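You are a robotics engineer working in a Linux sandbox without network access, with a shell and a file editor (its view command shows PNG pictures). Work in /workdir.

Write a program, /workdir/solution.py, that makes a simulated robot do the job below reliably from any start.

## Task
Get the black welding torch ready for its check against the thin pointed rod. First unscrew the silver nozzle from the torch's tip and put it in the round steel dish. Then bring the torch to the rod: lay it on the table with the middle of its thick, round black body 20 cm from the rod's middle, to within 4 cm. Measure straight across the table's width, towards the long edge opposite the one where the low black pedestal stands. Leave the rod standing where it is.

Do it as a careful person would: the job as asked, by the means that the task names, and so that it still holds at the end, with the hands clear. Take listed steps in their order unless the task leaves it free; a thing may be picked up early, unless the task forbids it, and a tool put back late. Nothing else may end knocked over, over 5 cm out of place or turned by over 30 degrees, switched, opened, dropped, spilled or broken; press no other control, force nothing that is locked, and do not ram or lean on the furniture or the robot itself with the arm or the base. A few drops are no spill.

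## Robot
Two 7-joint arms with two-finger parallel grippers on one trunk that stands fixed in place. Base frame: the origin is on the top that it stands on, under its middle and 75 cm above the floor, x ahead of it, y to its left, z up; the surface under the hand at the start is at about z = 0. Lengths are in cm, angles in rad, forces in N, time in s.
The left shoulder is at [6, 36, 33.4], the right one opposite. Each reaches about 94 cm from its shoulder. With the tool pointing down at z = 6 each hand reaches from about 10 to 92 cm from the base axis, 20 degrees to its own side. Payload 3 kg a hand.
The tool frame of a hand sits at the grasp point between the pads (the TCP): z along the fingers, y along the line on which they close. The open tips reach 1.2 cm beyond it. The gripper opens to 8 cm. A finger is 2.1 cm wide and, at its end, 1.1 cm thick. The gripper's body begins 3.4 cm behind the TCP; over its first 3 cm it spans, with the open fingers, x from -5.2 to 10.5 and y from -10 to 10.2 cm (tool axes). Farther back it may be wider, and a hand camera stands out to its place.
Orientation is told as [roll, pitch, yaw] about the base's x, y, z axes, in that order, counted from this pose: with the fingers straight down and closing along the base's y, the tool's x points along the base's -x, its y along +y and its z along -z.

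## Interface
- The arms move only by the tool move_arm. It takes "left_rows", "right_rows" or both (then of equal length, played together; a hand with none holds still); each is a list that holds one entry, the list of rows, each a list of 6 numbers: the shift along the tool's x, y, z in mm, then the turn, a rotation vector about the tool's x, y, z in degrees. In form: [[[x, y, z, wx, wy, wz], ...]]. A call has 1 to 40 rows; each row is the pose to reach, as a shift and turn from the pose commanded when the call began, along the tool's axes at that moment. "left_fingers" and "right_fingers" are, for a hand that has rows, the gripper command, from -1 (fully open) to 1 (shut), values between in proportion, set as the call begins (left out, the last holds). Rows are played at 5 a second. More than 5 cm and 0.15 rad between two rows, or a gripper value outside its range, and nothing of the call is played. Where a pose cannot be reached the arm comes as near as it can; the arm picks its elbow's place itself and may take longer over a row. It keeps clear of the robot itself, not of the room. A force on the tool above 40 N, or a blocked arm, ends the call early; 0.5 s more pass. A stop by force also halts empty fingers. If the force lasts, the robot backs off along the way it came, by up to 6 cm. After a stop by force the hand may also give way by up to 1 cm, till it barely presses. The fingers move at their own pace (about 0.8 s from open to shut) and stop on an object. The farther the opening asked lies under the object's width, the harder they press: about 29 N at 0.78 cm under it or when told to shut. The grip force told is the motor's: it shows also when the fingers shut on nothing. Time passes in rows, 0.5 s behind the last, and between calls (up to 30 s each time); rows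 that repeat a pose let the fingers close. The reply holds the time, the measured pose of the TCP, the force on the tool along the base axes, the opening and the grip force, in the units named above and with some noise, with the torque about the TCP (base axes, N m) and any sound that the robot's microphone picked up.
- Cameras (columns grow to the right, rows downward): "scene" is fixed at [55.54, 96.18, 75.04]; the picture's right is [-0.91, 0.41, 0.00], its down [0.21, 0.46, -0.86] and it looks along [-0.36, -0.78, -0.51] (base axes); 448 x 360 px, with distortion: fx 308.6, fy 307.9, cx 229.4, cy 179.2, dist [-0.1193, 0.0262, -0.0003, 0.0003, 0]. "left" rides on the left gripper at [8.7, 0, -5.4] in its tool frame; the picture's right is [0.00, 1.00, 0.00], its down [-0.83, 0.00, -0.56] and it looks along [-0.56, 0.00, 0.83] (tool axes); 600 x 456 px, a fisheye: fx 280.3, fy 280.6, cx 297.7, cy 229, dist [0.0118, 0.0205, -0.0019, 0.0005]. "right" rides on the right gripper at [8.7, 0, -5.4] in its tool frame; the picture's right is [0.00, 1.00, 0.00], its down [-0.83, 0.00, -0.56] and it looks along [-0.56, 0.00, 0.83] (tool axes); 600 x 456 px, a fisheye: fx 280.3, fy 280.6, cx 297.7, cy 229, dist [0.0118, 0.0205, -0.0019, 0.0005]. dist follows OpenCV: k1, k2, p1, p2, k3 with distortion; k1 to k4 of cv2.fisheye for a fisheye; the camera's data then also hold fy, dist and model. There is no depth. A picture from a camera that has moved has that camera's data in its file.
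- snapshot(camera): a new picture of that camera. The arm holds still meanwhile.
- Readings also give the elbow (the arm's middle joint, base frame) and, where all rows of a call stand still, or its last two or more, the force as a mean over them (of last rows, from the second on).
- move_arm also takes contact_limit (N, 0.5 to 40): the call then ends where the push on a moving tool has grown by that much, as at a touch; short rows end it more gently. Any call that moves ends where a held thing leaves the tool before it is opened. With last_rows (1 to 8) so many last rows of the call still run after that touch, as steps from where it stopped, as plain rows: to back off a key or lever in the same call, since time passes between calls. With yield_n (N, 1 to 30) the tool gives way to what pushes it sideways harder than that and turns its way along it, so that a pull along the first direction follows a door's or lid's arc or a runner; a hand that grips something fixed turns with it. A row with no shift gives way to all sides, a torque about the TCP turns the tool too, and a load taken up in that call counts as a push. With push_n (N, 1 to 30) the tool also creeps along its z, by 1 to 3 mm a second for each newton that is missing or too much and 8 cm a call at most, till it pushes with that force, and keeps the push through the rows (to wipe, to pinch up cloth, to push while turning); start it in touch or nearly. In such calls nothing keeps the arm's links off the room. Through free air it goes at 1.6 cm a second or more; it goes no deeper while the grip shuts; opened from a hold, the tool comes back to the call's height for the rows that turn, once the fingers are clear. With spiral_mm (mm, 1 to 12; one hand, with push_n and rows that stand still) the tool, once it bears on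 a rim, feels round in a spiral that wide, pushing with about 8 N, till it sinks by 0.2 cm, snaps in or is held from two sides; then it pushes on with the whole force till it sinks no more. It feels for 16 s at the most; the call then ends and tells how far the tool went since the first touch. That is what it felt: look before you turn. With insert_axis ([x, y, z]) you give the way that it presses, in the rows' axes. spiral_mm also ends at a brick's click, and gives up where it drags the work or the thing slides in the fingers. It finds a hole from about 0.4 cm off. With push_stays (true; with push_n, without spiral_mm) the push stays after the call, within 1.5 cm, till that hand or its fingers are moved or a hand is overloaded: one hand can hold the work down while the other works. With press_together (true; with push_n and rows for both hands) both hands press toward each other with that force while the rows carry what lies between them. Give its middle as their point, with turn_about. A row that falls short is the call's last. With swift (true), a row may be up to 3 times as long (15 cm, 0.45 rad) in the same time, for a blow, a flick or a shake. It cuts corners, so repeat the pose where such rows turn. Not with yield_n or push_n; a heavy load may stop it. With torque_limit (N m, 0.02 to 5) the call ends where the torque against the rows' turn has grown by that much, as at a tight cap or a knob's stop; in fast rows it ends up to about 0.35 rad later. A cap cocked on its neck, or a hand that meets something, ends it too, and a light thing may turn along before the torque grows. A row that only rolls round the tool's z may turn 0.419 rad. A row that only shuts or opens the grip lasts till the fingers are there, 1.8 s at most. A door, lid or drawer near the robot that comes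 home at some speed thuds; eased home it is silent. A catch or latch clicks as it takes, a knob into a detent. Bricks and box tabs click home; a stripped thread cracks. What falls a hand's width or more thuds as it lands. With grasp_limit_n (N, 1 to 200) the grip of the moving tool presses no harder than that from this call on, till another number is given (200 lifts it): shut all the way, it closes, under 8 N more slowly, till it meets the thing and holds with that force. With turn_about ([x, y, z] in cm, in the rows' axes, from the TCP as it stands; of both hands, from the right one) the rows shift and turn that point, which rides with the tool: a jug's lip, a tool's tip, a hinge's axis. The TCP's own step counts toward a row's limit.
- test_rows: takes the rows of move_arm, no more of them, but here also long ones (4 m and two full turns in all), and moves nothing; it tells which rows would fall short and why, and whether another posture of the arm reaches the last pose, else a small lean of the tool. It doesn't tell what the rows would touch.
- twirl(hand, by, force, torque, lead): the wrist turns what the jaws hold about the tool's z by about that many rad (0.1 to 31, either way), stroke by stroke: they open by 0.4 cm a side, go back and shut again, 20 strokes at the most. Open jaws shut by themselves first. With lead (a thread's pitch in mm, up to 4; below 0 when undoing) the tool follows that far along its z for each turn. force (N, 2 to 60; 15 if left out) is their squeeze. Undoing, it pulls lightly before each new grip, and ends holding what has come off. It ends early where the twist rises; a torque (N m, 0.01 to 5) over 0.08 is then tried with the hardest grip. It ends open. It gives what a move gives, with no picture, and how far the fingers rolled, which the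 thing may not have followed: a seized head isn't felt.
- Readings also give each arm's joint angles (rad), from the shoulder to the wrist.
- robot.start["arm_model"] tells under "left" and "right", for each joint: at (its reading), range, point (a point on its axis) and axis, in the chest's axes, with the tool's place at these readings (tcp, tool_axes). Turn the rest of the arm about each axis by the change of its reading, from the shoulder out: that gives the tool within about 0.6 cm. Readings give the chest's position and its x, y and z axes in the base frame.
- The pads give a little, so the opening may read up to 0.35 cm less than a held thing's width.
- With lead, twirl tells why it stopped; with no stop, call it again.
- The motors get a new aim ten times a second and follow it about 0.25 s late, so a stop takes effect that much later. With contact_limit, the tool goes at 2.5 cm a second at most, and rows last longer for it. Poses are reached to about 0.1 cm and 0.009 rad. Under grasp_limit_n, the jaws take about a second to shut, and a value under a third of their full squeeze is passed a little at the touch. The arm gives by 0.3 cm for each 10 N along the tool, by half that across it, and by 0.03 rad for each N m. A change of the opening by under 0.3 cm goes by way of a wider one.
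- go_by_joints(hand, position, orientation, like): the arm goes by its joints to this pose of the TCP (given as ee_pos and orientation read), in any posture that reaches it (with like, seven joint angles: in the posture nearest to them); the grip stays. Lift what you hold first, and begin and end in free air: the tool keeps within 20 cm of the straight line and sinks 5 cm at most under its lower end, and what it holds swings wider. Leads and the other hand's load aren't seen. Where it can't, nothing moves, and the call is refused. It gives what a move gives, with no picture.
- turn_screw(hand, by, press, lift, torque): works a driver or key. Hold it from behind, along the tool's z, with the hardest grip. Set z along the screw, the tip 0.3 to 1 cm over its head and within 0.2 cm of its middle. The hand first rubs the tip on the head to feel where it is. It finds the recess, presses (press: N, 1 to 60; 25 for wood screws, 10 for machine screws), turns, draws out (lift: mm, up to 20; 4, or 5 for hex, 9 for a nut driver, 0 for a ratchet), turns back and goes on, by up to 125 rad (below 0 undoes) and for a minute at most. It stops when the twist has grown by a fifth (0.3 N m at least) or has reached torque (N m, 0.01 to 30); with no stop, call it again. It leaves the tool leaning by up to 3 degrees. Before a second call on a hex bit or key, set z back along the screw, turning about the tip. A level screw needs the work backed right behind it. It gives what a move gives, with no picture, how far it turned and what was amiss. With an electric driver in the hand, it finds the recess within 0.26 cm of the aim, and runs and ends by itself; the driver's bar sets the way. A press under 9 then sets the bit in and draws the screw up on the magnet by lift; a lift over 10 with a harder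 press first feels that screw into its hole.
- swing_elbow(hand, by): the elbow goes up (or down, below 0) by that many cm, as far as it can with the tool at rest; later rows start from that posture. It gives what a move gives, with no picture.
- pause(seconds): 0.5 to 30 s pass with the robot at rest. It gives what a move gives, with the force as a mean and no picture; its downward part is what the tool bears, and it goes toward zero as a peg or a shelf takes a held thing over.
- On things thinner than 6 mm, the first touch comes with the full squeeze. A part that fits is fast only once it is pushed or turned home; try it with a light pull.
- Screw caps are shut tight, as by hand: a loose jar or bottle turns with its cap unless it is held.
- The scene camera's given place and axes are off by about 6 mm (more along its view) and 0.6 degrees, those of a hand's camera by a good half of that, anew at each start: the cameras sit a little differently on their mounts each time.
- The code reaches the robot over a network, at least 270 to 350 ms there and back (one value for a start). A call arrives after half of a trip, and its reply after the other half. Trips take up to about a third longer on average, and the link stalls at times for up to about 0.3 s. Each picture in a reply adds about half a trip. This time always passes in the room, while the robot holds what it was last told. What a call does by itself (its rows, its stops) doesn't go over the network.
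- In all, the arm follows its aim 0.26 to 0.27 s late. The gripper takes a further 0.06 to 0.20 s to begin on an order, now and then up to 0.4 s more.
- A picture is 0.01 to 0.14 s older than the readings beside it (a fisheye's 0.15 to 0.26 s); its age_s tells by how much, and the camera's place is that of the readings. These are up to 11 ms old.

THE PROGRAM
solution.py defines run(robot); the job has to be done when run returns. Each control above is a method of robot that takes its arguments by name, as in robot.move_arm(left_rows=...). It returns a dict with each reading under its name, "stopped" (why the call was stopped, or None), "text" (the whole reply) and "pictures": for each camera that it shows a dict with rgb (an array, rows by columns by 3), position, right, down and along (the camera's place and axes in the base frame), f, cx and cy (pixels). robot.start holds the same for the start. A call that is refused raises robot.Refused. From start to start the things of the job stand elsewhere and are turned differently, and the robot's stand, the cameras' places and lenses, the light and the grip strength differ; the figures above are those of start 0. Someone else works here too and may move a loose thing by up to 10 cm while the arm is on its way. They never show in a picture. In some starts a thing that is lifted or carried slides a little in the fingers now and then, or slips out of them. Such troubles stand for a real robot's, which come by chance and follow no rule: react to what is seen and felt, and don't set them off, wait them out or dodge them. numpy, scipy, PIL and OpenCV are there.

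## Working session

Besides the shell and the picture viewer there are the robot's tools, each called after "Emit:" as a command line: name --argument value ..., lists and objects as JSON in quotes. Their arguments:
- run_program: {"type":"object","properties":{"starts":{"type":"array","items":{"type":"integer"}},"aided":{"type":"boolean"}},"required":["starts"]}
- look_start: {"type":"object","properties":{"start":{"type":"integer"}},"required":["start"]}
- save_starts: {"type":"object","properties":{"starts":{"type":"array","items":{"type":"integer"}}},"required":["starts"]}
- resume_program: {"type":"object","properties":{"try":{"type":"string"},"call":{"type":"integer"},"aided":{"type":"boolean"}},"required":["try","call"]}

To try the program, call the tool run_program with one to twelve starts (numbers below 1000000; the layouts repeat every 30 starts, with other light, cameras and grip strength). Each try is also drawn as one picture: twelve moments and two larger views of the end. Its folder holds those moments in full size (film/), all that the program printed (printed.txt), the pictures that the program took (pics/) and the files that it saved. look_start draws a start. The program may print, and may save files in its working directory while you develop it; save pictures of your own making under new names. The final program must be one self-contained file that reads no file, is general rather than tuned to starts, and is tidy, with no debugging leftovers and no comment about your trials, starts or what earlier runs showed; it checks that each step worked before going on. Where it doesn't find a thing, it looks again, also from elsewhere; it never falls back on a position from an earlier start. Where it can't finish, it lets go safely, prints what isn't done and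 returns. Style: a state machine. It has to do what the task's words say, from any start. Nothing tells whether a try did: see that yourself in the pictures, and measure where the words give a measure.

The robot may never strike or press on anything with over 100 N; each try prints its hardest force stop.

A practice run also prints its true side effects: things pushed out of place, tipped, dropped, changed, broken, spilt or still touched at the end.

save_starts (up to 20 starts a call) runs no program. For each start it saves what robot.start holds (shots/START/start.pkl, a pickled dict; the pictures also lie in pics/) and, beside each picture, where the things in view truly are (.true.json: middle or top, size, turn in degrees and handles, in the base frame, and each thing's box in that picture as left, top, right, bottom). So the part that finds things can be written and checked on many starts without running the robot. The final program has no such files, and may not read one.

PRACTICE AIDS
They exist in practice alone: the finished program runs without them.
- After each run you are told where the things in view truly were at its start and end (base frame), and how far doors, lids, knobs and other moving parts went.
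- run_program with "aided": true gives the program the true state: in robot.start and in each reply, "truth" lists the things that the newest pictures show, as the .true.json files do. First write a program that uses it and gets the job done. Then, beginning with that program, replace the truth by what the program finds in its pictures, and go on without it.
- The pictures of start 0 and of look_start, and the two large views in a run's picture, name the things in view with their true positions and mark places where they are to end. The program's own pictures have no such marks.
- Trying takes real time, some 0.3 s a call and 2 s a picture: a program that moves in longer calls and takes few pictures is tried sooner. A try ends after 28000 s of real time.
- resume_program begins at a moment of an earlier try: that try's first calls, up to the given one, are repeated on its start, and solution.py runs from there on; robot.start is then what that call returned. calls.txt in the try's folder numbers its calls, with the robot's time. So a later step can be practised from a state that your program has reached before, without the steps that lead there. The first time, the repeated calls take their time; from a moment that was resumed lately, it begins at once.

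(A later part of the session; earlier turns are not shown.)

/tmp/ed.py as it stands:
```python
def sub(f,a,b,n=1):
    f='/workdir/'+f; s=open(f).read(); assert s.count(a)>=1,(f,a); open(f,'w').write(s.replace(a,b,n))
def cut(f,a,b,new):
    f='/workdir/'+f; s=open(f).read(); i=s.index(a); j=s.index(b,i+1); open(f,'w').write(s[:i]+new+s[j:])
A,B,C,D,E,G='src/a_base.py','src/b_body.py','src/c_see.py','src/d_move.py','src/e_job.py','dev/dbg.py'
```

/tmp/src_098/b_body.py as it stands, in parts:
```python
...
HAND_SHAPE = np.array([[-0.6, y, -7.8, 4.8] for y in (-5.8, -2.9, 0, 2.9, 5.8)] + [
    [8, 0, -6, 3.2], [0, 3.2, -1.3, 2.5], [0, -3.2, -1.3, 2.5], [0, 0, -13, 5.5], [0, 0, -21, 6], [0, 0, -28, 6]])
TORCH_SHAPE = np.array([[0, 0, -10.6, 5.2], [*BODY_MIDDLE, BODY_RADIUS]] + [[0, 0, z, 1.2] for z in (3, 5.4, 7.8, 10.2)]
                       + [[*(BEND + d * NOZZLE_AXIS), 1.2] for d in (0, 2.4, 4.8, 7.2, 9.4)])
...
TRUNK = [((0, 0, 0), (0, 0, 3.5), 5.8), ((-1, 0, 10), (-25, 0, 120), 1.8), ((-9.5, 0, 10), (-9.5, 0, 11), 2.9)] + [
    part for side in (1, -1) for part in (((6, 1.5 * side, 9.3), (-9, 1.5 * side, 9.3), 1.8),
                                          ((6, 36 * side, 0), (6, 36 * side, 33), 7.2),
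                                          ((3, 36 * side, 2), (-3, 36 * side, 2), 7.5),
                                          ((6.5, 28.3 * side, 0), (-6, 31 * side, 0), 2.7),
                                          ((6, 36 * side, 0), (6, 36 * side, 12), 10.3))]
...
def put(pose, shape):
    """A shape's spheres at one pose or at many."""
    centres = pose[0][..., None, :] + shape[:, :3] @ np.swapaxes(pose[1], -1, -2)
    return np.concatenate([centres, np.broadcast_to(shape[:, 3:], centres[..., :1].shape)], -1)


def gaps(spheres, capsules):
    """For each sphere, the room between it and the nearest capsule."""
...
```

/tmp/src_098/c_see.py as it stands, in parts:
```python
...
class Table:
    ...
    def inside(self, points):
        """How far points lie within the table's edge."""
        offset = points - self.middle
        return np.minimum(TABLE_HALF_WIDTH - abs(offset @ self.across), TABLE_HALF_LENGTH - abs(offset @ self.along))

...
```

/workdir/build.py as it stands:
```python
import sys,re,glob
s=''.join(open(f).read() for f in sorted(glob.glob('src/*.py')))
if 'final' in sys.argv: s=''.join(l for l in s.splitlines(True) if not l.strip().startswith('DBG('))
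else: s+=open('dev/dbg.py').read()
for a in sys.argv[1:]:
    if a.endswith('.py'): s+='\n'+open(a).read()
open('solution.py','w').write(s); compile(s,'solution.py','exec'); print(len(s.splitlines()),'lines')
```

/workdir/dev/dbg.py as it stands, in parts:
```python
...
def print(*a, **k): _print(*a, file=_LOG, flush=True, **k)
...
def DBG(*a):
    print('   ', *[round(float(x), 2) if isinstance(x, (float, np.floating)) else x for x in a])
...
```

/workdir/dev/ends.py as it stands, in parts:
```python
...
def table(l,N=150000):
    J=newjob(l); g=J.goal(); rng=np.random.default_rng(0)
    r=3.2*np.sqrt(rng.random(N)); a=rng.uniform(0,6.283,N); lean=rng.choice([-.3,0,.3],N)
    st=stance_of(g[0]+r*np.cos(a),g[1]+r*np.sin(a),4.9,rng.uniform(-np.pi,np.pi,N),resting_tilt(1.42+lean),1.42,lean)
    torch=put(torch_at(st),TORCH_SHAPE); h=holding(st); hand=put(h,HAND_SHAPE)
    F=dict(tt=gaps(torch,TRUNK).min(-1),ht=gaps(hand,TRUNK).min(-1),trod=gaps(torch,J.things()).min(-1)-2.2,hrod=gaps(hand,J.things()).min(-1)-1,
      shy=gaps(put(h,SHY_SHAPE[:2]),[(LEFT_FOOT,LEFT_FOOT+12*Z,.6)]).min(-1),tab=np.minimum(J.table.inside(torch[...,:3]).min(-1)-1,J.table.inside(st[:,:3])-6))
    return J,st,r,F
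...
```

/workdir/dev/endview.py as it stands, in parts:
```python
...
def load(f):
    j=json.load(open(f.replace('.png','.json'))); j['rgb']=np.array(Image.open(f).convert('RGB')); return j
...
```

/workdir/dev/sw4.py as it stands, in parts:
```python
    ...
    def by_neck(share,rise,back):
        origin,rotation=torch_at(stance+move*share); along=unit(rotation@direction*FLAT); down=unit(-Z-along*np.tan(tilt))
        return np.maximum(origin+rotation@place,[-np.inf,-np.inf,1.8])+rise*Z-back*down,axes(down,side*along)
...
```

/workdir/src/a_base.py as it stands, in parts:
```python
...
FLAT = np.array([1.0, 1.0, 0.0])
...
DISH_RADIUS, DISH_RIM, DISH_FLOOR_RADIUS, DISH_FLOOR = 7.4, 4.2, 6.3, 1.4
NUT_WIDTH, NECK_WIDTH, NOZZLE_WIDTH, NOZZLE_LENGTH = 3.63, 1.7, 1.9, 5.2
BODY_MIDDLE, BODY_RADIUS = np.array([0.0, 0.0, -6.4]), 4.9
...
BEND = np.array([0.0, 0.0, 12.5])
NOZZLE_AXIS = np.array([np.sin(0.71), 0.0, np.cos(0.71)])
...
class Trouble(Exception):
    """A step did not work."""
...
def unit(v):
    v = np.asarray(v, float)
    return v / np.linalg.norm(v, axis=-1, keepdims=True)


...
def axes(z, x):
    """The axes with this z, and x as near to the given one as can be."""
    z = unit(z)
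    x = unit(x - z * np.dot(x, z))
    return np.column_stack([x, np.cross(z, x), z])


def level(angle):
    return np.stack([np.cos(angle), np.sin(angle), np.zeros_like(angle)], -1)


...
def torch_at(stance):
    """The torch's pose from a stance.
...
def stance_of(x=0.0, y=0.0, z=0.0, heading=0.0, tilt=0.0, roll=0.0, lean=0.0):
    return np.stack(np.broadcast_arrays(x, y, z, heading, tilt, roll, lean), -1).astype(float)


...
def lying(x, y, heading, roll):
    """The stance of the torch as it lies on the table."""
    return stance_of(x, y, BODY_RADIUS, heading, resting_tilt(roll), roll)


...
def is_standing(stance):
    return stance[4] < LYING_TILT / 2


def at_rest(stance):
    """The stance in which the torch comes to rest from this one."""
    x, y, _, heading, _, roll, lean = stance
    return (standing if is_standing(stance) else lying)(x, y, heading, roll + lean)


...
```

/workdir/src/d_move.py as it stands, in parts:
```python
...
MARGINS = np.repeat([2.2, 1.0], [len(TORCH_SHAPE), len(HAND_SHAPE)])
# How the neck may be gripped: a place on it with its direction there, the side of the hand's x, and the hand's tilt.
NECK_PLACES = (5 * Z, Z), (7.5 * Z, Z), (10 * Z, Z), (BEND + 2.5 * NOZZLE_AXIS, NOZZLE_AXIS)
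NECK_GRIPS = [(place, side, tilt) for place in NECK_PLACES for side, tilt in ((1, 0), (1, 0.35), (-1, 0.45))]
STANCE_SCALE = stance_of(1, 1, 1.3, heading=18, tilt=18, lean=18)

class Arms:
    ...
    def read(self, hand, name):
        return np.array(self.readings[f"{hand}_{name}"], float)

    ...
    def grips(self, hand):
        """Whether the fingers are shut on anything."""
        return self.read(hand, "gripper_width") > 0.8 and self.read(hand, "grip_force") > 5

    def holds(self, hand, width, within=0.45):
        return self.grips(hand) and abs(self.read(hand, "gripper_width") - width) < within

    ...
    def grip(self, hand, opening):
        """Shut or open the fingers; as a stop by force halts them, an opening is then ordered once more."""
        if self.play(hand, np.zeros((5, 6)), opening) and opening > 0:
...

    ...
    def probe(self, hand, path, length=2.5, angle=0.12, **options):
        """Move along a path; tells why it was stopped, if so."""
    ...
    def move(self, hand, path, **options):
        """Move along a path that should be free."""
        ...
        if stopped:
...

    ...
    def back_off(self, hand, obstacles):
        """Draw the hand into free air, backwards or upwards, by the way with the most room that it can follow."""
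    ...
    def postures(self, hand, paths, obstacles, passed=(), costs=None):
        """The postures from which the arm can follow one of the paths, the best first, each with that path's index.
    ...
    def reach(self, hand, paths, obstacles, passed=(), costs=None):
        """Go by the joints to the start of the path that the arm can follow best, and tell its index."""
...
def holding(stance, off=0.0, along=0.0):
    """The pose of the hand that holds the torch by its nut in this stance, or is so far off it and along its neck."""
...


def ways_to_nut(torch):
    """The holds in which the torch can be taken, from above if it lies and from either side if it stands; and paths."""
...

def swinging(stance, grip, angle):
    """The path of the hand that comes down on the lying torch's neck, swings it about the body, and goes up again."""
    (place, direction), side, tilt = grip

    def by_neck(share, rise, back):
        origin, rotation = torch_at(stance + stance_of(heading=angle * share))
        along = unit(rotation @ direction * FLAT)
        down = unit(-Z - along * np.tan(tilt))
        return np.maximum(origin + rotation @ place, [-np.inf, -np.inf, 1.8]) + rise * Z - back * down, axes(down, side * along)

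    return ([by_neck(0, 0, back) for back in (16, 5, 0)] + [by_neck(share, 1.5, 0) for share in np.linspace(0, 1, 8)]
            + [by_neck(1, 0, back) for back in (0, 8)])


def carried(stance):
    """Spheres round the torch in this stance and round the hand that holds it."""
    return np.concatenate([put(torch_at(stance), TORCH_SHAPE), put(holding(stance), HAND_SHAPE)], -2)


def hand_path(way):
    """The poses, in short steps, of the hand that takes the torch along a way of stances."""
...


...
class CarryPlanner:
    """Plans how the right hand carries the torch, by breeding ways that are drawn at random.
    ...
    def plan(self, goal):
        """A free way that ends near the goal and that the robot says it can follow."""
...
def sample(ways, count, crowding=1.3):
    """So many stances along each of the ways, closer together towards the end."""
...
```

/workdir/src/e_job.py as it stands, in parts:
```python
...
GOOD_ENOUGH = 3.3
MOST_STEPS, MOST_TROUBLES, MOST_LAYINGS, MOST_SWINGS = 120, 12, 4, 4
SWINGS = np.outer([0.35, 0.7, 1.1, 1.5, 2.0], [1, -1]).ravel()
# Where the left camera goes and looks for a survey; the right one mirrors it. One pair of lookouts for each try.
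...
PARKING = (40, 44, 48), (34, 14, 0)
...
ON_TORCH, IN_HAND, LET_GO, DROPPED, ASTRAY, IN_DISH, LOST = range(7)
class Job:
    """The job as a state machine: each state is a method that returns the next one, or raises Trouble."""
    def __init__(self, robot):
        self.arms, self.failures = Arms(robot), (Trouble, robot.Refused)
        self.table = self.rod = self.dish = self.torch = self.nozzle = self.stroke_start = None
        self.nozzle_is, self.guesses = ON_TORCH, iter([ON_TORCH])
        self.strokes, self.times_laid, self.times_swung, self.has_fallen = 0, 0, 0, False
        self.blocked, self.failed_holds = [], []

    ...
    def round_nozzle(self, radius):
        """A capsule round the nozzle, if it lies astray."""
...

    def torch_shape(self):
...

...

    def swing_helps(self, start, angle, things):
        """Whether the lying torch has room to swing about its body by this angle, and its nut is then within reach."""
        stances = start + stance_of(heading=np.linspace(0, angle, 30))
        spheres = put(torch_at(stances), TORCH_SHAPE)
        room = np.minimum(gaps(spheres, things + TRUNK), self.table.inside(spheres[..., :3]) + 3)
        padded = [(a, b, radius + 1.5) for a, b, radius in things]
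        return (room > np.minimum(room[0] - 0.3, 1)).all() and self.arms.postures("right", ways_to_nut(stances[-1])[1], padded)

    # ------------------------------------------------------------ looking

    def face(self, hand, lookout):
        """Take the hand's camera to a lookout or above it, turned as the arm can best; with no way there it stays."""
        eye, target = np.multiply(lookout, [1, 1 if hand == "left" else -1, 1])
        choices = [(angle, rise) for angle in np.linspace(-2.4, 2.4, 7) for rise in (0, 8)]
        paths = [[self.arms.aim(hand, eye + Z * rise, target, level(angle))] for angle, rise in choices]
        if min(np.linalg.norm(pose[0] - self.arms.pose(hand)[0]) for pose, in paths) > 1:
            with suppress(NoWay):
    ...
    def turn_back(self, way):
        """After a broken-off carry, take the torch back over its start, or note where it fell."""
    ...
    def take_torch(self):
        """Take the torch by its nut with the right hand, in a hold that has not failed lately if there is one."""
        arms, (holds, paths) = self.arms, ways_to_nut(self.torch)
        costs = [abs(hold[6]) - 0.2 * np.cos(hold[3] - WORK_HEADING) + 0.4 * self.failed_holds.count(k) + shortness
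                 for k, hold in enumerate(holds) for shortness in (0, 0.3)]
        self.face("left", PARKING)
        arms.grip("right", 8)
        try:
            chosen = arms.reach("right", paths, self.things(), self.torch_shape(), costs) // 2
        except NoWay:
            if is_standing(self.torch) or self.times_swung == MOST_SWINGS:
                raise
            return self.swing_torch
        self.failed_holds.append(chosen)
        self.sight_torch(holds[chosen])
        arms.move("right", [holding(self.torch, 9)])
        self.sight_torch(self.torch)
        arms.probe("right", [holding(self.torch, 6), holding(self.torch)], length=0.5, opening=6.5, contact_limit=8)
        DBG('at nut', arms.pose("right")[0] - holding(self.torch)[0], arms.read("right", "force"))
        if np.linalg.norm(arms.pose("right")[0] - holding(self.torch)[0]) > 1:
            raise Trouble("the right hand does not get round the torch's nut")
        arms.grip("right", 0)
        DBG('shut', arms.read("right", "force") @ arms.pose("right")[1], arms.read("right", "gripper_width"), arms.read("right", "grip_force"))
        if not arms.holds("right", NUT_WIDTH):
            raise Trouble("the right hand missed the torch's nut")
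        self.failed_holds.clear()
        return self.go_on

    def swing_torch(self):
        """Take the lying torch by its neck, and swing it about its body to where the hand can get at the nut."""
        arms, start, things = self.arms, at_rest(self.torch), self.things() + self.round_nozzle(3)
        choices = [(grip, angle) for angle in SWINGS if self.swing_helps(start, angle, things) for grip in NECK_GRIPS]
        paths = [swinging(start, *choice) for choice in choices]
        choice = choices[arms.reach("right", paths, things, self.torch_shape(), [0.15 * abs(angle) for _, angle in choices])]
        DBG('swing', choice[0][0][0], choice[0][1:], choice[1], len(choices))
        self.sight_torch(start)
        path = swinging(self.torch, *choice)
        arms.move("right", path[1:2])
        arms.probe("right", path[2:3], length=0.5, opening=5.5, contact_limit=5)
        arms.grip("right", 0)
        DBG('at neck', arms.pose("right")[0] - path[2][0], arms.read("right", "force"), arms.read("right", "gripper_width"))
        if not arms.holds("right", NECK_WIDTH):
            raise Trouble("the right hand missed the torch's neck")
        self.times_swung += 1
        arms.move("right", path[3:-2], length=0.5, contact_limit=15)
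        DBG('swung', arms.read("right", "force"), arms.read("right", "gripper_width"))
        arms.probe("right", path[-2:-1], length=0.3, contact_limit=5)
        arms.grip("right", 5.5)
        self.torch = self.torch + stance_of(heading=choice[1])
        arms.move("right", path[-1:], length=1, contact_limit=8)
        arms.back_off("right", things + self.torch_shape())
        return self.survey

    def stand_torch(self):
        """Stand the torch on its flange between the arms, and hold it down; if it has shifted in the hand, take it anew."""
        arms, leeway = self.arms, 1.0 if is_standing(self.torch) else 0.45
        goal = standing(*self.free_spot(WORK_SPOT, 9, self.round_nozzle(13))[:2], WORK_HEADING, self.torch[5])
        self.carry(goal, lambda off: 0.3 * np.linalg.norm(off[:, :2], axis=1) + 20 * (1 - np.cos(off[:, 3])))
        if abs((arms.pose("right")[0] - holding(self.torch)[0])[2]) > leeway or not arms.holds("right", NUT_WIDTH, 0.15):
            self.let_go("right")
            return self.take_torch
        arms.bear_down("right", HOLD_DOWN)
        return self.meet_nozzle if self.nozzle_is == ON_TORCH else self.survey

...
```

```bash
cd /workdir; cat > dev/sw5.py <<'E'
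import pickle,collections
out={}
for p in (0,1): out.update(pickle.load(open('/tmp/sw4_%d.pkl'%p,'rb')))
def cover(grips,slide): return {i for i,(ok,res) in out.items() if any((p,s) in grips and (slide or k<10) for p,s,k in res)}
base={(p,s) for p in range(4) for s in range(3)}; allg={(p,s) for p in range(6) for s in range(6)}
print(len(out),'base',len(cover(base,0)),len(cover(base,1)),'all',len(cover(allg,0)),len(cover(allg,1)))
for slide in (0,1):
    G=set()
    while True:
        g=max(allg,key=lambda g:len(cover(G|{g},slide)))
        if len(cover(G|{g},slide))==len(cover(G,slide)): break
        G.add(g); print(g,len(cover(G,slide)),end='; ')
    print()
print('left',[(i,out[i][0]) for i in sorted(set(out)-cover(allg,1))])
E
python3 dev/sw5.py; grep -c "swing" solution.py src/e_job.py
```

```text
73 base 43 48 all 51 56
(4, 2) 28; (3, 3) 41; (5, 0) 46; (2, 2) 49; (4, 4) 51; 
(4, 2) 28; (0, 0) 46; (2, 2) 51; (3, 3) 53; (4, 4) 55; (5, 0) 56; 
left [(2, []), (3, [7, 9]), (5, [0, 2, 4, 6, 8, 10]), (10, []), (14, []), (21, [1, 3, 5, 7, 10, 11, 12]), (24, [2, 4, 6, 8]), (30, []), (35, [1, 3, 5, 7]), (37, []), (43, []), (52, []), (54, [4, 11]), (55, [0, 2, 4, 6, 8, 11]), (62, [3, 5, 7, 9]), (65, [1, 3, 5]), (67, [])]
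solution.py:2
src/e_job.py:9
```

```bash
cd /workdir; cat > /tmp/e100.py <<'E'
exec(open('/tmp/ed.py').read())
sub(A,"3.63, 1.7, 1.9, 5.2","3.63, 1.8, 1.9, 5.2")
cut(D,"# How the neck may be gripped","STANCE_SCALE =",'''# How the neck may be gripped: where, in which direction it runs there, the way of the hand's x along it, and its tilt.
NECK_GRIPS = [(4 * Z, Z, 1, 0), (7.5 * Z, Z, 1, 0.35), (10 * Z, Z, -1, 0.45)] + [
    (BEND + out * NOZZLE_AXIS, NOZZLE_AXIS, side, tilt) for out, side, tilt in ((2.5, 1, -0.35), (4.5, -1, 0), (4.5, -1, 0.45))]
''')
cut(D,"def swinging(","def carried(",'''def by_neck(grip, start, end):
    """The path of the hand that comes down on the lying torch's neck, leads it from start to end, and goes up again."""
    place, direction, side, tilt = grip

    def pose(stance, rise, back):
        origin, rotation = torch_at(stance)
        point, along = origin + rotation @ place, unit(rotation @ direction * FLAT)
        down = unit(-Z - along * np.tan(tilt))
        return point * FLAT + (max(point[2], 1.8) + rise) * Z - back * down, axes(down, side * along)

    return ([pose(start, 0, back) for back in (16, 5, 0)] + [pose(stance, 1.5, 0) for stance in np.linspace(start, end, 8)]
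            + [pose(end, 0, back) for back in (0, 8)])


''')
cut(E,"    def swing_torch(self):","    def stand_torch(self):",'''    def shift_torch(self):
        """Lead the lying torch by its neck, round its body or lengthwise, to where the hand can get at the nut."""
        arms, start, things = self.arms, at_rest(self.torch), self.things() + self.round_nozzle(3)
        ends = [start + stance_of(heading=angle) for angle in SWINGS] + [start + stance_of(*level(start[3]) * d) for d in SLIDES]
        choices = [(grip, end) for end in ends if self.frees_nut(start, end, things) for grip in NECK_GRIPS]
        paths = [by_neck(grip, start, end) for grip, end in choices]
        costs = [np.linalg.norm((end - start) * stance_of(0.04, 0.04, heading=0.15)) for _, end in choices]
        index = arms.reach("right", paths, things, self.torch_shape(), costs)
        DBG('shift', choices[index][0][0], choices[index][0][2:], start, choices[index][1], len(choices))
        _, above, at_neck, *way, set_down, away = paths[index]
        arms.move("right", [above])
        arms.probe("right", [at_neck], length=0.5, opening=6, contact_limit=5)
        arms.grip("right", 0)
        DBG('at neck', arms.pose("right")[0] - at_neck[0], arms.read("right", "force"), arms.read("right", "gripper_width"))
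        if not arms.holds("right", NECK_WIDTH):
            raise Trouble("the right hand missed the torch's neck")
        self.times_shifted += 1
        arms.move("right", way, length=0.5, contact_limit=20)
        DBG('led', arms.read("right", "force"), arms.read("right", "gripper_width"))
        arms.probe("right", [set_down], length=0.3, contact_limit=5)
        arms.grip("right", 6)
        self.torch = choices[index][1]
        arms.move("right", [away], length=1, contact_limit=8)
        arms.back_off("right", things + self.torch_shape())
        return self.survey

''')
cut(E,"    def swing_helps(","    # ------------------------------------------------------------ looking",'''    def frees_nut(self, start, end, things):
        """Whether the lying torch has room to be led from start to end, and its nut is then well within reach."""
        spheres = put(torch_at(np.linspace(start, end, 30)), TORCH_SHAPE)
        room = np.minimum(gaps(spheres, things + TRUNK), self.table.inside(spheres[..., :3]) - 3)
        padded = [(a, b, radius + 1.5) for a, b, radius in things]
        return (room > np.minimum(room[0] - 0.3, 1)).all() and bool(self.arms.postures("right", ways_to_nut(end)[1], padded))

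''')
sub(E,"MOST_SWINGS = 120, 12, 4, 4\nSWINGS = np.outer([0.35, 0.7, 1.1, 1.5, 2.0], [1, -1]).ravel()","MOST_SHIFTS = 120, 12, 4, 4\n# By these angles and lengths the torch may be shifted, if it lies so that its nut is out of reach.\nSWINGS, SLIDES = np.outer([0.35, 0.7, 1.1, 1.5, 2.0], [1, -1]).ravel(), (-20, -12, -6, 6, 12)")
sub(E,"self.times_swung == MOST_SWINGS","self.times_shifted == MOST_SHIFTS")
sub(E,"return self.swing_torch","return self.shift_torch")
sub(E,"self.times_swung,","self.times_shifted,")
E
python3 /tmp/e100.py
cat > dev/x_shift.py <<'E'
_ALLG, _ALLS, _ALLD = NECK_GRIPS, SWINGS, SLIDES
_k = [0]
def _take(self):
    global NECK_GRIPS, SWINGS, SLIDES
    print('MODE seen', self.torch)
    if _k[0] == 6: return None
    rng = np.random.default_rng(int(self.rod[0] * 100) + _k[0])
    NECK_GRIPS = [_ALLG[_k[0]]]
    if rng.random() < 0.5: SWINGS, SLIDES = [], [rng.choice([-12, -20]), 12]
    else: SWINGS, SLIDES = np.array([1, -1]) * rng.choice([0.7, 1.1, 1.5]), []
    _k[0] += 1
    self.face("left", PARKING); self.arms.grip("right", 8)
    try: return self.shift_torch()
    except NoWay:
        print('no way'); return self.take_torch
Job.take_torch = _take
E
python3 build.py dev/x_shift.py
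```

```text
1519 lines
```

Emit:
run_program --starts '[1,4,7,14]' --aided true

```text
start 1: the program ran to its end; ended at 88 s after 36 calls; force stops 0; side effects: none; picture: runs/099_start1/film.png
truly, at the start (base frame, cm): welding torch middle [51.9, -21.4, 3.9], turned -19.0 degrees; gas nozzle middle [47.4, -5.9, 1.1], turned -19.0 degrees; steel parts dish middle [48.1, 40.1, 2.1], turned -72.0 degrees; welding table top top [30.0, 15.0, 0.0], turned -90.0 degrees; contact tip middle [50.6, 40.9, 1.7], turned 33.0 degrees; contact tip middle [49.0, 40.4, 1.7], turned 28.0 degrees; contact tip middle [47.3, 39.8, 1.7], turned 23.0 degrees; contact tip middle [45.7, 39.3, 1.7], turned 18.0 degrees
truly, at the end (base frame, cm): welding torch middle [41.7, -30.1, 3.9], turned 71.0 degrees; gas nozzle middle [26.1, -34.4, 1.1], turned 71.0 degrees; steel parts dish middle [48.1, 40.1, 2.1], turned -72.0 degrees; welding table top top [30.0, 15.0, 0.0], turned -90.0 degrees; contact tip middle [45.7, 39.3, 1.7], turned 18.0 degrees; contact tip middle [47.3, 39.8, 1.7], turned 23.0 degrees; contact tip middle [49.0, 40.4, 1.7], turned 28.0 degrees; contact tip middle [50.6, 40.9, 1.7], turned 33.0 degrees
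MODE seen [ 51.61 -30.46   4.9    2.01   1.76   1.42   0.  ]
MODE seen [ 50.68 -30.17   4.9    3.49   1.76   1.42   0.  ]
MODE seen [ 50.68 -30.17   4.9    3.49   1.76   1.42   0.  ]
MODE seen [ 50.68 -30.17   4.9    3.49   1.76   1.42   0.  ]
MODE seen [ 50.68 -30.17   4.9    3.49   1.76   1.42   0.  ]
MODE seen [ 50.68 -30.17   4.9    3.49   1.76   1.42   0.  ]
MODE seen [ 50.68 -30.17   4.9    3.49   1.76   1.42   0.  ]
Not done: the nozzle is not seen in the dish.
Not done: the torch does not lie at its place by the rod.

start 4: the program ran to its end; ended at 135 s after 55 calls; force stops 0; side effects: none; picture: runs/099_start4/film.png
truly, at the start (base frame, cm): welding torch middle [51.9, -26.4, 3.9], turned -19.0 degrees; gas nozzle middle [47.4, -10.9, 1.1], turned -19.0 degrees; steel parts dish middle [28.6, 25.9, 2.1], turned -159.0 degrees; welding table top top [30.0, 10.0, 0.0], turned -90.0 degrees; thin pointed rod middle [31.5, -5.4, 6.9], turned -78.0 degrees
truly, at the end (base frame, cm): welding torch middle [52.8, -17.0, 3.9], turned -59.0 degrees; gas nozzle middle [59.3, -2.2, 1.1], turned -59.0 degrees; steel parts dish middle [28.6, 25.9, 2.1], turned -159.0 degrees; welding table top top [30.0, 10.0, 0.0], turned -90.0 degrees
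MODE seen [ 51.8  -35.64   4.9    1.97   1.76   1.42   0.  ]
MODE seen [ 46.72 -24.31   4.9    1.96   1.76   1.42   0.  ]
MODE seen [ 46.72 -24.31   4.9    1.96   1.76   1.42   0.  ]
MODE seen [ 46.72 -24.31   4.9    1.96   1.76   1.42   0.  ]
MODE seen [ 46.72 -24.31   4.9    1.96   1.76   1.42   0.  ]
MODE seen [ 46.72 -24.31   4.9    1.96   1.76   1.42   0.  ]
MODE seen [ 46.8  -24.15   4.9    1.26   1.76   1.42   0.  ]
Not done: the nozzle is not seen in the dish.
Not done: the torch does not lie at its place by the rod.

start 7: the program ran to its end; ended at 86 s after 36 calls; force stops 0; side effects: none; picture: runs/099_start7/film.png
truly, at the start (base frame, cm): welding torch middle [51.9, -26.4, 3.9], turned -19.0 degrees; gas nozzle middle [47.4, -10.9, 1.1], turned -19.0 degrees; steel parts dish middle [55.3, 32.3, 2.1], turned 152.0 degrees; contact tip middle [54.1, 30.0, 1.7], turned -103.0 degrees; contact tip middle [54.9, 31.5, 1.7], turned -108.0 degrees; contact tip middle [55.7, 33.0, 1.7], turned -113.0 degrees; contact tip middle [56.5, 34.5, 1.7], turned -118.0 degrees; thin pointed rod middle [37.5, 3.0, 6.9], turned -78.0 degrees
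truly, at the end (base frame, cm): welding torch middle [46.7, -15.3, 3.9], turned -18.0 degrees; gas nozzle middle [42.0, 0.2, 1.1], turned -18.0 degrees; steel parts dish middle [55.3, 32.3, 2.1], turned 152.0 degrees; welding table top top [30.0, 10.0, 0.0], turned -90.0 degrees; contact tip middle [55.7, 33.0, 1.7], turned -113.0 degrees; contact tip middle [54.9, 31.5, 1.7], turned -108.0 degrees; contact tip middle [56.5, 34.5, 1.7], turned -118.0 degrees; contact tip middle [54.1, 30.0, 1.7], turned -103.0 degrees
MODE seen [ 51.51 -35.15   4.9    1.98   1.76   1.42   0.  ]
MODE seen [ 46.26 -24.18   4.9    1.97   1.76   1.42   0.  ]
MODE seen [ 46.26 -24.18   4.9    1.97   1.76   1.42   0.  ]
MODE seen [ 46.26 -24.18   4.9    1.97   1.76   1.42   0.  ]
MODE seen [ 46.26 -24.18   4.9    1.97   1.76   1.42   0.  ]
MODE seen [ 46.26 -24.18   4.9    1.97   1.76   1.42   0.  ]
MODE seen [ 46.26 -24.18   4.9    1.97   1.76   1.42   0.  ]
Not done: the nozzle is not seen in the dish.
Not done: the torch does not lie at its place by the rod.

start 14: the program ran to its end; ended at 88 s after 36 calls; force stops 0; side effects: none; picture: runs/099_start14/film.png
truly, at the start (base frame, cm): welding torch middle [51.9, -26.4, 3.9], turned -19.0 degrees; gas nozzle middle [47.4, -10.9, 1.1], turned -19.0 degrees; steel parts dish middle [52.1, 45.6, 2.1], turned 154.0 degrees; welding table top top [30.0, 10.0, 0.0], turned -90.0 degrees; thin pointed rod middle [34.1, -2.2, 6.9], turned -78.0 degrees; contact tip middle [51.0, 43.3, 1.7], turned -101.0 degrees; contact tip middle [51.7, 44.8, 1.7], turned -106.0 degrees; contact tip middle [52.5, 46.3, 1.7], turned -111.0 degrees; contact tip middle [53.2, 47.8, 1.7], turned -116.0 degrees
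truly, at the end (base frame, cm): welding torch middle [45.9, -15.5, 3.9], turned -15.0 degrees; gas nozzle middle [40.4, -0.2, 1.1], turned -15.0 degrees; steel parts dish middle [52.1, 45.6, 2.1], turned 154.0 degrees; welding table top top [30.0, 10.0, 0.0], turned -90.0 degrees; contact tip middle [51.0, 43.3, 1.7], turned -101.0 degrees; contact tip middle [51.7, 44.8, 1.7], turned -106.0 degrees; contact tip middle [52.5, 46.3, 1.7], turned -111.0 degrees; contact tip middle [53.2, 47.8, 1.7], turned -116.0 degrees
MODE seen [ 51.1  -35.61   4.9    2.     1.76   1.42   0.  ]
MODE seen [ 46.06 -24.57   4.9    2.02   1.76   1.42   0.  ]
MODE seen [ 46.06 -24.57   4.9    2.02   1.76   1.42   0.  ]
MODE seen [ 46.06 -24.57   4.9    2.02   1.76   1.42   0.  ]
MODE seen [ 46.06 -24.57   4.9    2.02   1.76   1.42   0.  ]
MODE seen [ 46.06 -24.57   4.9    2.02   1.76   1.42   0.  ]
MODE seen [ 46.06 -24.57   4.9    2.02   1.76   1.42   0.  ]
Not done: the nozzle is not seen in the dish.
Not done: the torch does not lie at its place by the rod.
```

```bash
cd /workdir; for s in 1 4 14; do grep -v "  fit\|rolls\|mount\|table\|TRUE\|reach \|MODE" runs/099_start$s/log.txt | awk '/== shift_torch/{p=1} p' | awk '/postures/{l=$0; c++; next} {if(l!=""){print "  (" c ")" l; l=""; c=0}; print}' | cut -c1-170 | head -32; echo; done
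```

```text
== shift_torch call 11 t 23.6
  (2)    postures 14 [0.15] [10.82] [1.49]
    shift [0. 0. 4.] (1, 0) [ 51.61 -30.46   4.9    2.01   1.76   1.42   0.  ] [ 51.61 -30.46   4.9    3.51   1.76   1.42   0.  ] 1
    at neck [-0.02  0.02 -0.04] [ 1.5 -0.3  0. ] 1.85
    led [-5.2  3.   0.9] 1.85
    stop 17 move_arm stopped in row 3 (right hand): the force on the tool changed by as much as was asked; the 
    back off right [0.0, 0.0, 0.0, 0.0]
    test every row is i h
== survey call 21 t 56.7
  (5)    postures 196 [1.] [18.99] [9.96]
== shift_torch call 32 t 79.8
  (2)    postures 0 [-0.57] [7.73] [-5.67]
no way
== shift_torch call 33 t 81.9
no way
== shift_torch call 34 t 83.8
no way
== shift_torch call 35 t 85.7
  (2)    postures 0 [-0.6] [6.91] [-5.97]
no way
== shift_torch call 36 t 87.9
  (2)    postures 0 [-1.58] [5.31] [-15.8]
no way
Not done: the nozzle is not seen in the dish.
Not done: the torch does not lie at its place by the rod.

== shift_torch call 11 t 24.1
  (2)    postures 13 [0.34] [5.23] [3.42]
    shift [0. 0. 4.] (1, 0) [ 51.8  -35.64   4.9    1.97   1.76   1.42   0.  ] [ 47.16 -24.58   4.9    1.97   1.76   1.42   0.  ] 1
    at neck [0.05 0.   0.03] [0.8 1.7 0. ] 1.83
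    led [ 1.8 -3.8 -2.9] 1.83
    stop 17 move_arm stopped in row 5 (right hand): the force on the tool changed by as much as was asked; the 
    back off right [0.0, 0.0, 0.0, 0.0]
    test every row is i h
== survey call 21 t 55.9
  (5)    postures 192 [1.] [19.02] [9.98]
== shift_torch call 32 t 79.1
  (3)    postures 0 [0.34] [1.03] [-0.6]
no way
== shift_torch call 33 t 81.3
  (3)    postures 0 [0.36] [-3.34] [-3.91]
no way
== shift_torch call 34 t 83.5
no way
== shift_torch call 35 t 85.3
no way
== shift_torch call 36 t 87.2
  (2)    postures 16 [0.8] [4.15] [4.15]
    shift [ 2.93  0.   15.91] (-1, 0.45) [ 46.72 -24.31   4.9    1.96   1.76   1.42   0.  ] [ 46.72 -24.31   4.9    1.26   1.76   1.42   0.  ] 1
    at neck [ 0.07 -0.07  0.03] [ 0.2 -1.5  0.6] 1.97
    led [ 0.3  5.4 -0.1] 1.97
    stop 42 move_arm stopped in row 6 (right hand): the force on the tool changed by as much as was asked; the 
    back off right [0.0, 0.0, 0.0, 0.0]
    test every row is i h
== survey call 46 t 120.0
  (4)    postures 190 [1.25] [12.17] [11.99]
Not done: the nozzle is not seen in the dish.
Not done: the torch does not lie at its place by the rod.

== shift_torch call 11 t 23.3
  (2)    postures 14 [0.29] [3.59] [2.85]
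    shift [0. 0. 4.] (1, 0) [ 51.1  -35.61   4.9    2.     1.76   1.42   0.  ] [ 46.07 -24.72   4.9    2.     1.76   1.42   0.  ] 1
    at neck [-0.06 -0.02  0.13] [ 0.7 -0.3  0.4] 1.97
    led [ 1.5 -5.2 -1.3] 1.82
    back off right [0.0, 0.0, 0.0, 0.0]
    test every row is i h
== survey call 21 t 55.1
  (5)    postures 194 [1.] [19.01] [10.]
== shift_torch call 32 t 79.9
no way
== shift_torch call 33 t 81.8
  (2)    postures 0 [0.45] [-2.37] [-2.37]
no way
== shift_torch call 34 t 83.9
no way
== shift_torch call 35 t 85.8
no way
== shift_torch call 36 t 87.8
  (2)    postures 0 [0.61] [-3.14] [-3.14]
no way
Not done: the nozzle is not seen in the dish.
Not done: the torch does not lie at its place by the rod.
```

```bash
cd /workdir; cat > dev/x_drop.py <<'E'
MOST_TROUBLES = 6
_done = []
_go, _carry = Job.go_on, Job.carry
def _go_on(self):
    if self.nozzle_is == ON_TORCH and self.arms.grips("right") and is_standing(self.torch):
        pass
    return _go(self)
def _meet(self):
    self.nozzle_is = IN_DISH
    return self.lay_torch
Job.meet_nozzle = _meet
def _carry2(self, goal, cost):
    if _done or is_standing(goal): return _carry(self, goal, cost)
    _done.append(1); arms = self.arms
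    way = CarryPlanner(arms, self.table, self.things(), self.torch, lambda ends: cost(ends - goal), self.blocked).plan(goal)
    stances = sample(way[1:5], 30, 1)
    def badness(s):
        t = lying(*s[[0, 1, 3]], s[5])
        if s[4] < 1.0 or gaps(put(torch_at(t), TORCH_SHAPE), self.things() + TRUNK).min() < 1: return 99
        return max(min(gaps(put(p, HAND_SHAPE), self.things() + TRUNK).min() for p in path) for path in ways_to_nut(t)[1])
    b = [badness(s) for s in stances]; k = int(np.argmin(b)); print('MODE drop', stances[k], '%.1f' % b[k])
    arms.move("right", hand_path(way[:2]), length=0.6)
    arms.move("right", [holding(s) for s in stances[:k + 1]])
    arms.grip("right", 8)
    self.turn_back(way)
    raise Trouble("dropped on purpose")
Job.carry = _carry2
E
python3 build.py dev/x_drop.py
```

```text
1530 lines
```

Emit:
run_program --starts '[2,3,7,11,17,18,20,23]' --aided true

```text
start 2: the program ran to its end; ended at 182 s after 62 calls; force stops 0; side effects: none; picture: runs/100_start2/film.png
truly, at the start (base frame, cm): welding torch middle [51.9, -26.4, 3.9], turned -19.0 degrees; gas nozzle middle [47.4, -10.9, 1.1], turned -19.0 degrees; steel parts dish middle [49.1, 41.7, 2.1], turned 82.0 degrees; welding table top top [30.0, 10.0, 0.0], turned -90.0 degrees; contact tip middle [51.6, 41.4, 1.7], turned 172.0 degrees; contact tip middle [49.9, 41.6, 1.7], turned 177.0 degrees; contact tip middle [48.2, 41.8, 1.7], turned -178.0 degrees; contact tip middle [46.5, 42.0, 1.7], turned -173.0 degrees
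truly, at the end (base frame, cm): welding torch middle [19.2, 4.5, 3.9], turned -55.0 degrees; gas nozzle middle [24.8, 19.7, 1.1], turned -55.0 degrees; steel parts dish middle [49.1, 41.7, 2.1], turned 82.0 degrees; welding table top top [30.0, 10.0, 0.0], turned -90.0 degrees; thin pointed rod middle [33.1, -3.0, 6.9], turned -78.0 degrees; contact tip middle [46.5, 42.0, 1.7], turned -173.0 degrees; contact tip middle [48.2, 41.8, 1.7], turned -178.0 degrees; contact tip middle [49.9, 41.6, 1.7], turned 177.0 degrees
MODE drop [22.09  0.12 10.21  1.22  1.7   1.42  0.  ] 7.2
Trouble: dropped on purpose
    check [13.94 -2.96  4.9   1.33  1.76  1.42  0.  ] [32.99 -3.11  0.  ] 0.96

start 3: the program ran to its end; ended at 177 s after 61 calls; force stops 0; side effects: none; picture: runs/100_start3/film.png
truly, at the start (base frame, cm): welding torch middle [51.9, -26.4, 3.9], turned -19.0 degrees; gas nozzle middle [47.4, -10.9, 1.1], turned -19.0 degrees; steel parts dish middle [57.5, 9.4, 2.1], turned -112.0 degrees; welding table top top [30.0, 10.0, 0.0], turned -90.0 degrees; contact tip middle [59.9, 8.4, 1.7], turned -7.0 degrees; contact tip middle [58.3, 9.1, 1.7], turned -12.0 degrees; contact tip middle [56.8, 9.7, 1.7], turned -17.0 degrees; contact tip middle [55.2, 10.3, 1.7], turned -22.0 degrees; thin pointed rod middle [30.4, -13.8, 6.9], turned -78.0 degrees
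truly, at the end (base frame, cm): welding torch middle [19.0, -10.0, 3.9], turned -87.0 degrees; gas nozzle middle [31.8, -0.1, 1.1], turned -87.0 degrees; steel parts dish middle [57.5, 9.4, 2.1], turned -112.0 degrees; welding table top top [30.0, 10.0, 0.0], turned -90.0 degrees; thin pointed rod middle [30.4, -13.8, 6.9], turned -78.0 degrees
MODE drop [ 12.34 -11.54   8.4    0.87   1.7    1.42  -0.  ] 3.2
Trouble: dropped on purpose
    check [ 10.65 -13.41   4.9    0.77   1.76   1.41   0.  ] [ 30.12 -13.67   0.  ] 0.54

start 7: the program ran to its end; ended at 301 s after 117 calls; force stops 0; side effects: torch was dropped, not set down; picture: runs/100_start7/film.png
truly, at the start (base frame, cm): welding torch middle [51.9, -26.4, 3.9], turned -19.0 degrees; gas nozzle middle [47.4, -10.9, 1.1], turned -19.0 degrees; steel parts dish middle [55.3, 32.3, 2.1], turned 152.0 degrees; contact tip middle [54.1, 30.0, 1.7], turned -103.0 degrees; contact tip middle [54.9, 31.5, 1.7], turned -108.0 degrees; contact tip middle [55.7, 33.0, 1.7], turned -113.0 degrees; contact tip middle [56.5, 34.5, 1.7], turned -118.0 degrees; thin pointed rod middle [37.5, 3.0, 6.9], turned -78.0 degrees
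truly, at the end (base frame, cm): welding torch middle [23.4, 10.5, 3.5], turned -61.0 degrees; gas nozzle middle [30.1, 25.3, 1.4], turned -61.0 degrees; steel parts dish middle [55.3, 32.3, 2.1], turned 152.0 degrees; welding table top top [30.0, 10.0, 0.0], turned -90.0 degrees; thin pointed rod middle [37.5, 3.0, 6.9], turned -78.0 degrees; contact tip middle [55.7, 33.0, 1.7], turned -113.0 degrees; contact tip middle [54.9, 31.5, 1.7], turned -108.0 degrees; contact tip middle [56.5, 34.5, 1.7], turned -118.0 degrees; contact tip middle [54.1, 30.0, 1.7], turned -103.0 degrees
MODE drop [28.66 -4.72 16.9   1.98  1.03  1.42  0.19] 4.1
    SOUND 28 heard: thud
Trouble: dropped on purpose
    check [17.39  3.34  4.9   1.25  1.64  1.95  0.  ] [36.96  2.91  0.  ] 0.39

start 11: the program ran to its end; ended at 166 s after 60 calls; force stops 0; side effects: none; picture: runs/100_start11/film.png
truly, at the start (base frame, cm): welding torch middle [51.9, -31.4, 3.9], turned -19.0 degrees; gas nozzle middle [47.4, -15.9, 1.1], turned -19.0 degrees; steel parts dish middle [50.8, 13.8, 2.1], turned -68.0 degrees; welding table top top [30.0, 5.0, 0.0], turned -90.0 degrees; contact tip middle [53.2, 14.8, 1.7], turned 37.0 degrees; contact tip middle [51.6, 14.1, 1.7], turned 32.0 degrees; contact tip middle [50.1, 13.5, 1.7], turned 27.0 degrees; contact tip middle [48.5, 12.8, 1.7], turned 22.0 degrees; thin pointed rod middle [37.6, -1.1, 6.9], turned -78.0 degrees
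truly, at the end (base frame, cm): welding torch middle [25.4, 4.3, 4.6], turned -78.0 degrees; gas nozzle middle [36.4, 16.2, 1.7], turned -78.0 degrees; steel parts dish middle [50.8, 13.8, 2.1], turned -68.0 degrees; welding table top top [30.0, 5.0, 0.0], turned -90.0 degrees; thin pointed rod middle [37.6, -1.1, 6.9], turned -78.0 degrees; contact tip middle [48.5, 12.8, 1.7], turned 22.0 degrees; contact tip middle [50.1, 13.5, 1.7], turned 27.0 degrees; contact tip middle [51.6, 14.1, 1.7], turned 32.0 degrees; contact tip middle [53.2, 14.8, 1.7], turned 37.0 degrees
MODE drop [ 39.09 -14.38  19.87   2.03   1.1    1.42   0.18] -4.4
    SOUND 28 heard: thud
Trouble: dropped on purpose
    check [17.76 -0.77  4.9   0.93  1.76  1.42  0.  ] [37.85 -1.31  0.  ] 0.45

start 17: the program ran to its end; ended at 242 s after 82 calls; force stops 0; side effects: none; picture: runs/100_start17/film.png
truly, at the start (base frame, cm): welding torch middle [51.9, -26.4, 3.9], turned -19.0 degrees; gas nozzle middle [47.4, -10.9, 1.1], turned -19.0 degrees; steel parts dish middle [45.4, 12.5, 2.1], turned -137.0 degrees; welding table top top [30.0, 10.0, 0.0], turned -90.0 degrees; contact tip middle [47.2, 10.6, 1.7], turned -32.0 degrees; contact tip middle [46.0, 11.8, 1.7], turned -37.0 degrees; contact tip middle [44.9, 13.1, 1.7], turned -42.0 degrees; contact tip middle [43.7, 14.3, 1.7], turned -47.0 degrees; thin pointed rod middle [31.6, -4.6, 6.9], turned -78.0 degrees
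truly, at the end (base frame, cm): welding torch middle [18.8, 1.9, 4.6], turned -66.0 degrees; gas nozzle middle [27.0, 15.8, 1.7], turned -66.0 degrees; steel parts dish middle [45.4, 12.5, 2.1], turned -137.0 degrees; welding table top top [30.0, 10.0, 0.0], turned -90.0 degrees; thin pointed rod middle [31.6, -4.6, 6.9], turned -78.0 degrees; contact tip middle [43.7, 14.3, 1.7], turned -47.0 degrees; contact tip middle [44.9, 13.1, 1.7], turned -42.0 degrees; contact tip middle [47.2, 10.6, 1.7], turned -32.0 degrees
MODE drop [ 20.86 -15.53  20.18   1.18   1.65   1.42  -0.04] -3.1
    SOUND 29 heard: thud
Trouble: dropped on purpose
    check [12.5  -4.76  4.9   1.15  1.76  1.41  0.  ] [31.44 -4.57  0.  ] 1.03

start 18: the program ran to its end; ended at 182 s after 62 calls; force stops 0; side effects: none; picture: runs/100_start18/film.png
truly, at the start (base frame, cm): welding torch middle [51.9, -26.4, 3.9], turned -19.0 degrees; gas nozzle middle [47.4, -10.9, 1.1], turned -19.0 degrees; steel parts dish middle [38.3, 34.1, 2.1], turned -21.0 degrees; welding table top top [30.0, 10.0, 0.0], turned -90.0 degrees; thin pointed rod middle [30.0, -3.4, 6.9], turned -78.0 degrees; contact tip middle [37.4, 31.8, 1.7], turned 69.0 degrees; contact tip middle [38.0, 33.4, 1.7], turned 74.0 degrees; contact tip middle [38.6, 34.9, 1.7], turned 79.0 degrees
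truly, at the end (base frame, cm): welding torch middle [11.5, 5.3, 3.9], turned -161.0 degrees; gas nozzle middle [16.0, 20.8, 1.1], turned -161.0 degrees; steel parts dish middle [38.3, 34.1, 2.1], turned -21.0 degrees; welding table top top [30.0, 10.0, 0.0], turned -90.0 degrees; thin pointed rod middle [29.9, -3.4, 6.9], turned -78.0 degrees; contact tip middle [37.4, 31.8, 1.7], turned 69.0 degrees; contact tip middle [39.2, 36.5, 1.7], turned 84.0 degrees; contact tip middle [38.0, 33.4, 1.7], turned 74.0 degrees; contact tip middle [38.6, 34.9, 1.7], turned 79.0 degrees
MODE drop [ 25.63 -10.86  18.22   1.44   1.53   1.42  -0.05] -2.4
    SOUND 29 heard: thud
Trouble: dropped on purpose
    check [11.52 -3.91  4.9   1.19  1.76 -1.42  0.  ] [29.6  -3.36  0.  ] 2.01

start 20: the program ran to its end; ended at 182 s after 62 calls; force stops 0; side effects: none; picture: runs/100_start20/film.png
truly, at the start (base frame, cm): welding torch middle [51.9, -26.4, 3.9], turned -19.0 degrees; gas nozzle middle [47.4, -10.9, 1.1], turned -19.0 degrees; steel parts dish middle [44.3, 37.2, 2.1], turned 39.0 degrees; welding table top top [30.0, 10.0, 0.0], turned -90.0 degrees; contact tip middle [45.9, 35.3, 1.7], turned 129.0 degrees; contact tip middle [44.8, 36.6, 1.7], turned 134.0 degrees; thin pointed rod middle [39.1, 2.9, 6.9], turned -78.0 degrees; contact tip middle [43.7, 37.9, 1.7], turned 139.0 degrees; contact tip middle [42.7, 39.2, 1.7], turned 144.0 degrees
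truly, at the end (base frame, cm): welding torch middle [19.6, 12.7, 4.6], turned -160.0 degrees; gas nozzle middle [24.0, 28.3, 1.7], turned -160.0 degrees; steel parts dish middle [44.3, 37.2, 2.1], turned 39.0 degrees; welding table top top [30.0, 10.0, 0.0], turned -90.0 degrees; thin pointed rod middle [39.1, 2.9, 6.9], turned -78.0 degrees; contact tip middle [45.9, 35.3, 1.7], turned 129.0 degrees; contact tip middle [42.7, 39.2, 1.7], turned 144.0 degrees; contact tip middle [43.7, 37.9, 1.7], turned 139.0 degrees; contact tip middle [44.8, 36.6, 1.7], turned 134.0 degrees
MODE drop [ 38.4  -12.26  13.96   2.04   1.16   1.42   0.15] -1.7
    SOUND 29 heard: thud
Trouble: dropped on purpose
    check [19.79  3.45  4.9   1.21  1.76 -1.42  0.  ] [39.01  2.97  0.  ] 0.94

start 23: the program ran to its end; ended at 233 s after 85 calls; force stops 0; side effects: none; picture: runs/100_start23/film.png
truly, at the start (base frame, cm): welding torch middle [51.9, -21.4, 3.9], turned -19.0 degrees; gas nozzle middle [47.4, -5.9, 1.1], turned -19.0 degrees; steel parts dish middle [52.6, 44.2, 2.1], turned 24.0 degrees; welding table top top [30.0, 15.0, 0.0], turned -90.0 degrees; contact tip middle [53.6, 41.9, 1.7], turned 114.0 degrees; thin pointed rod middle [41.8, 9.3, 6.9], turned -78.0 degrees; contact tip middle [52.9, 43.5, 1.7], turned 119.0 degrees; contact tip middle [52.2, 45.0, 1.7], turned 124.0 degrees; contact tip middle [51.6, 46.6, 1.7], turned 129.0 degrees
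truly, at the end (base frame, cm): welding torch middle [28.8, 14.9, 4.6], turned -73.0 degrees; gas nozzle middle [38.7, 27.7, 1.7], turned -73.0 degrees; steel parts dish middle [52.6, 44.2, 2.1], turned 24.0 degrees; welding table top top [30.0, 15.0, 0.0], turned -90.0 degrees; thin pointed rod middle [41.8, 9.3, 6.9], turned -78.0 degrees; contact tip middle [52.2, 45.0, 1.7], turned 124.0 degrees; contact tip middle [51.6, 46.6, 1.7], turned 129.0 degrees
MODE drop [21.75  9.12  9.36  1.18  1.53  1.42 -0.03] 5.0
    SOUND 29 heard: thud
Trouble: dropped on purpose
    check [21.72  8.93  4.9   1.02  1.78  1.12  0.  ] [41.68  9.17  0.  ] 0.32
```

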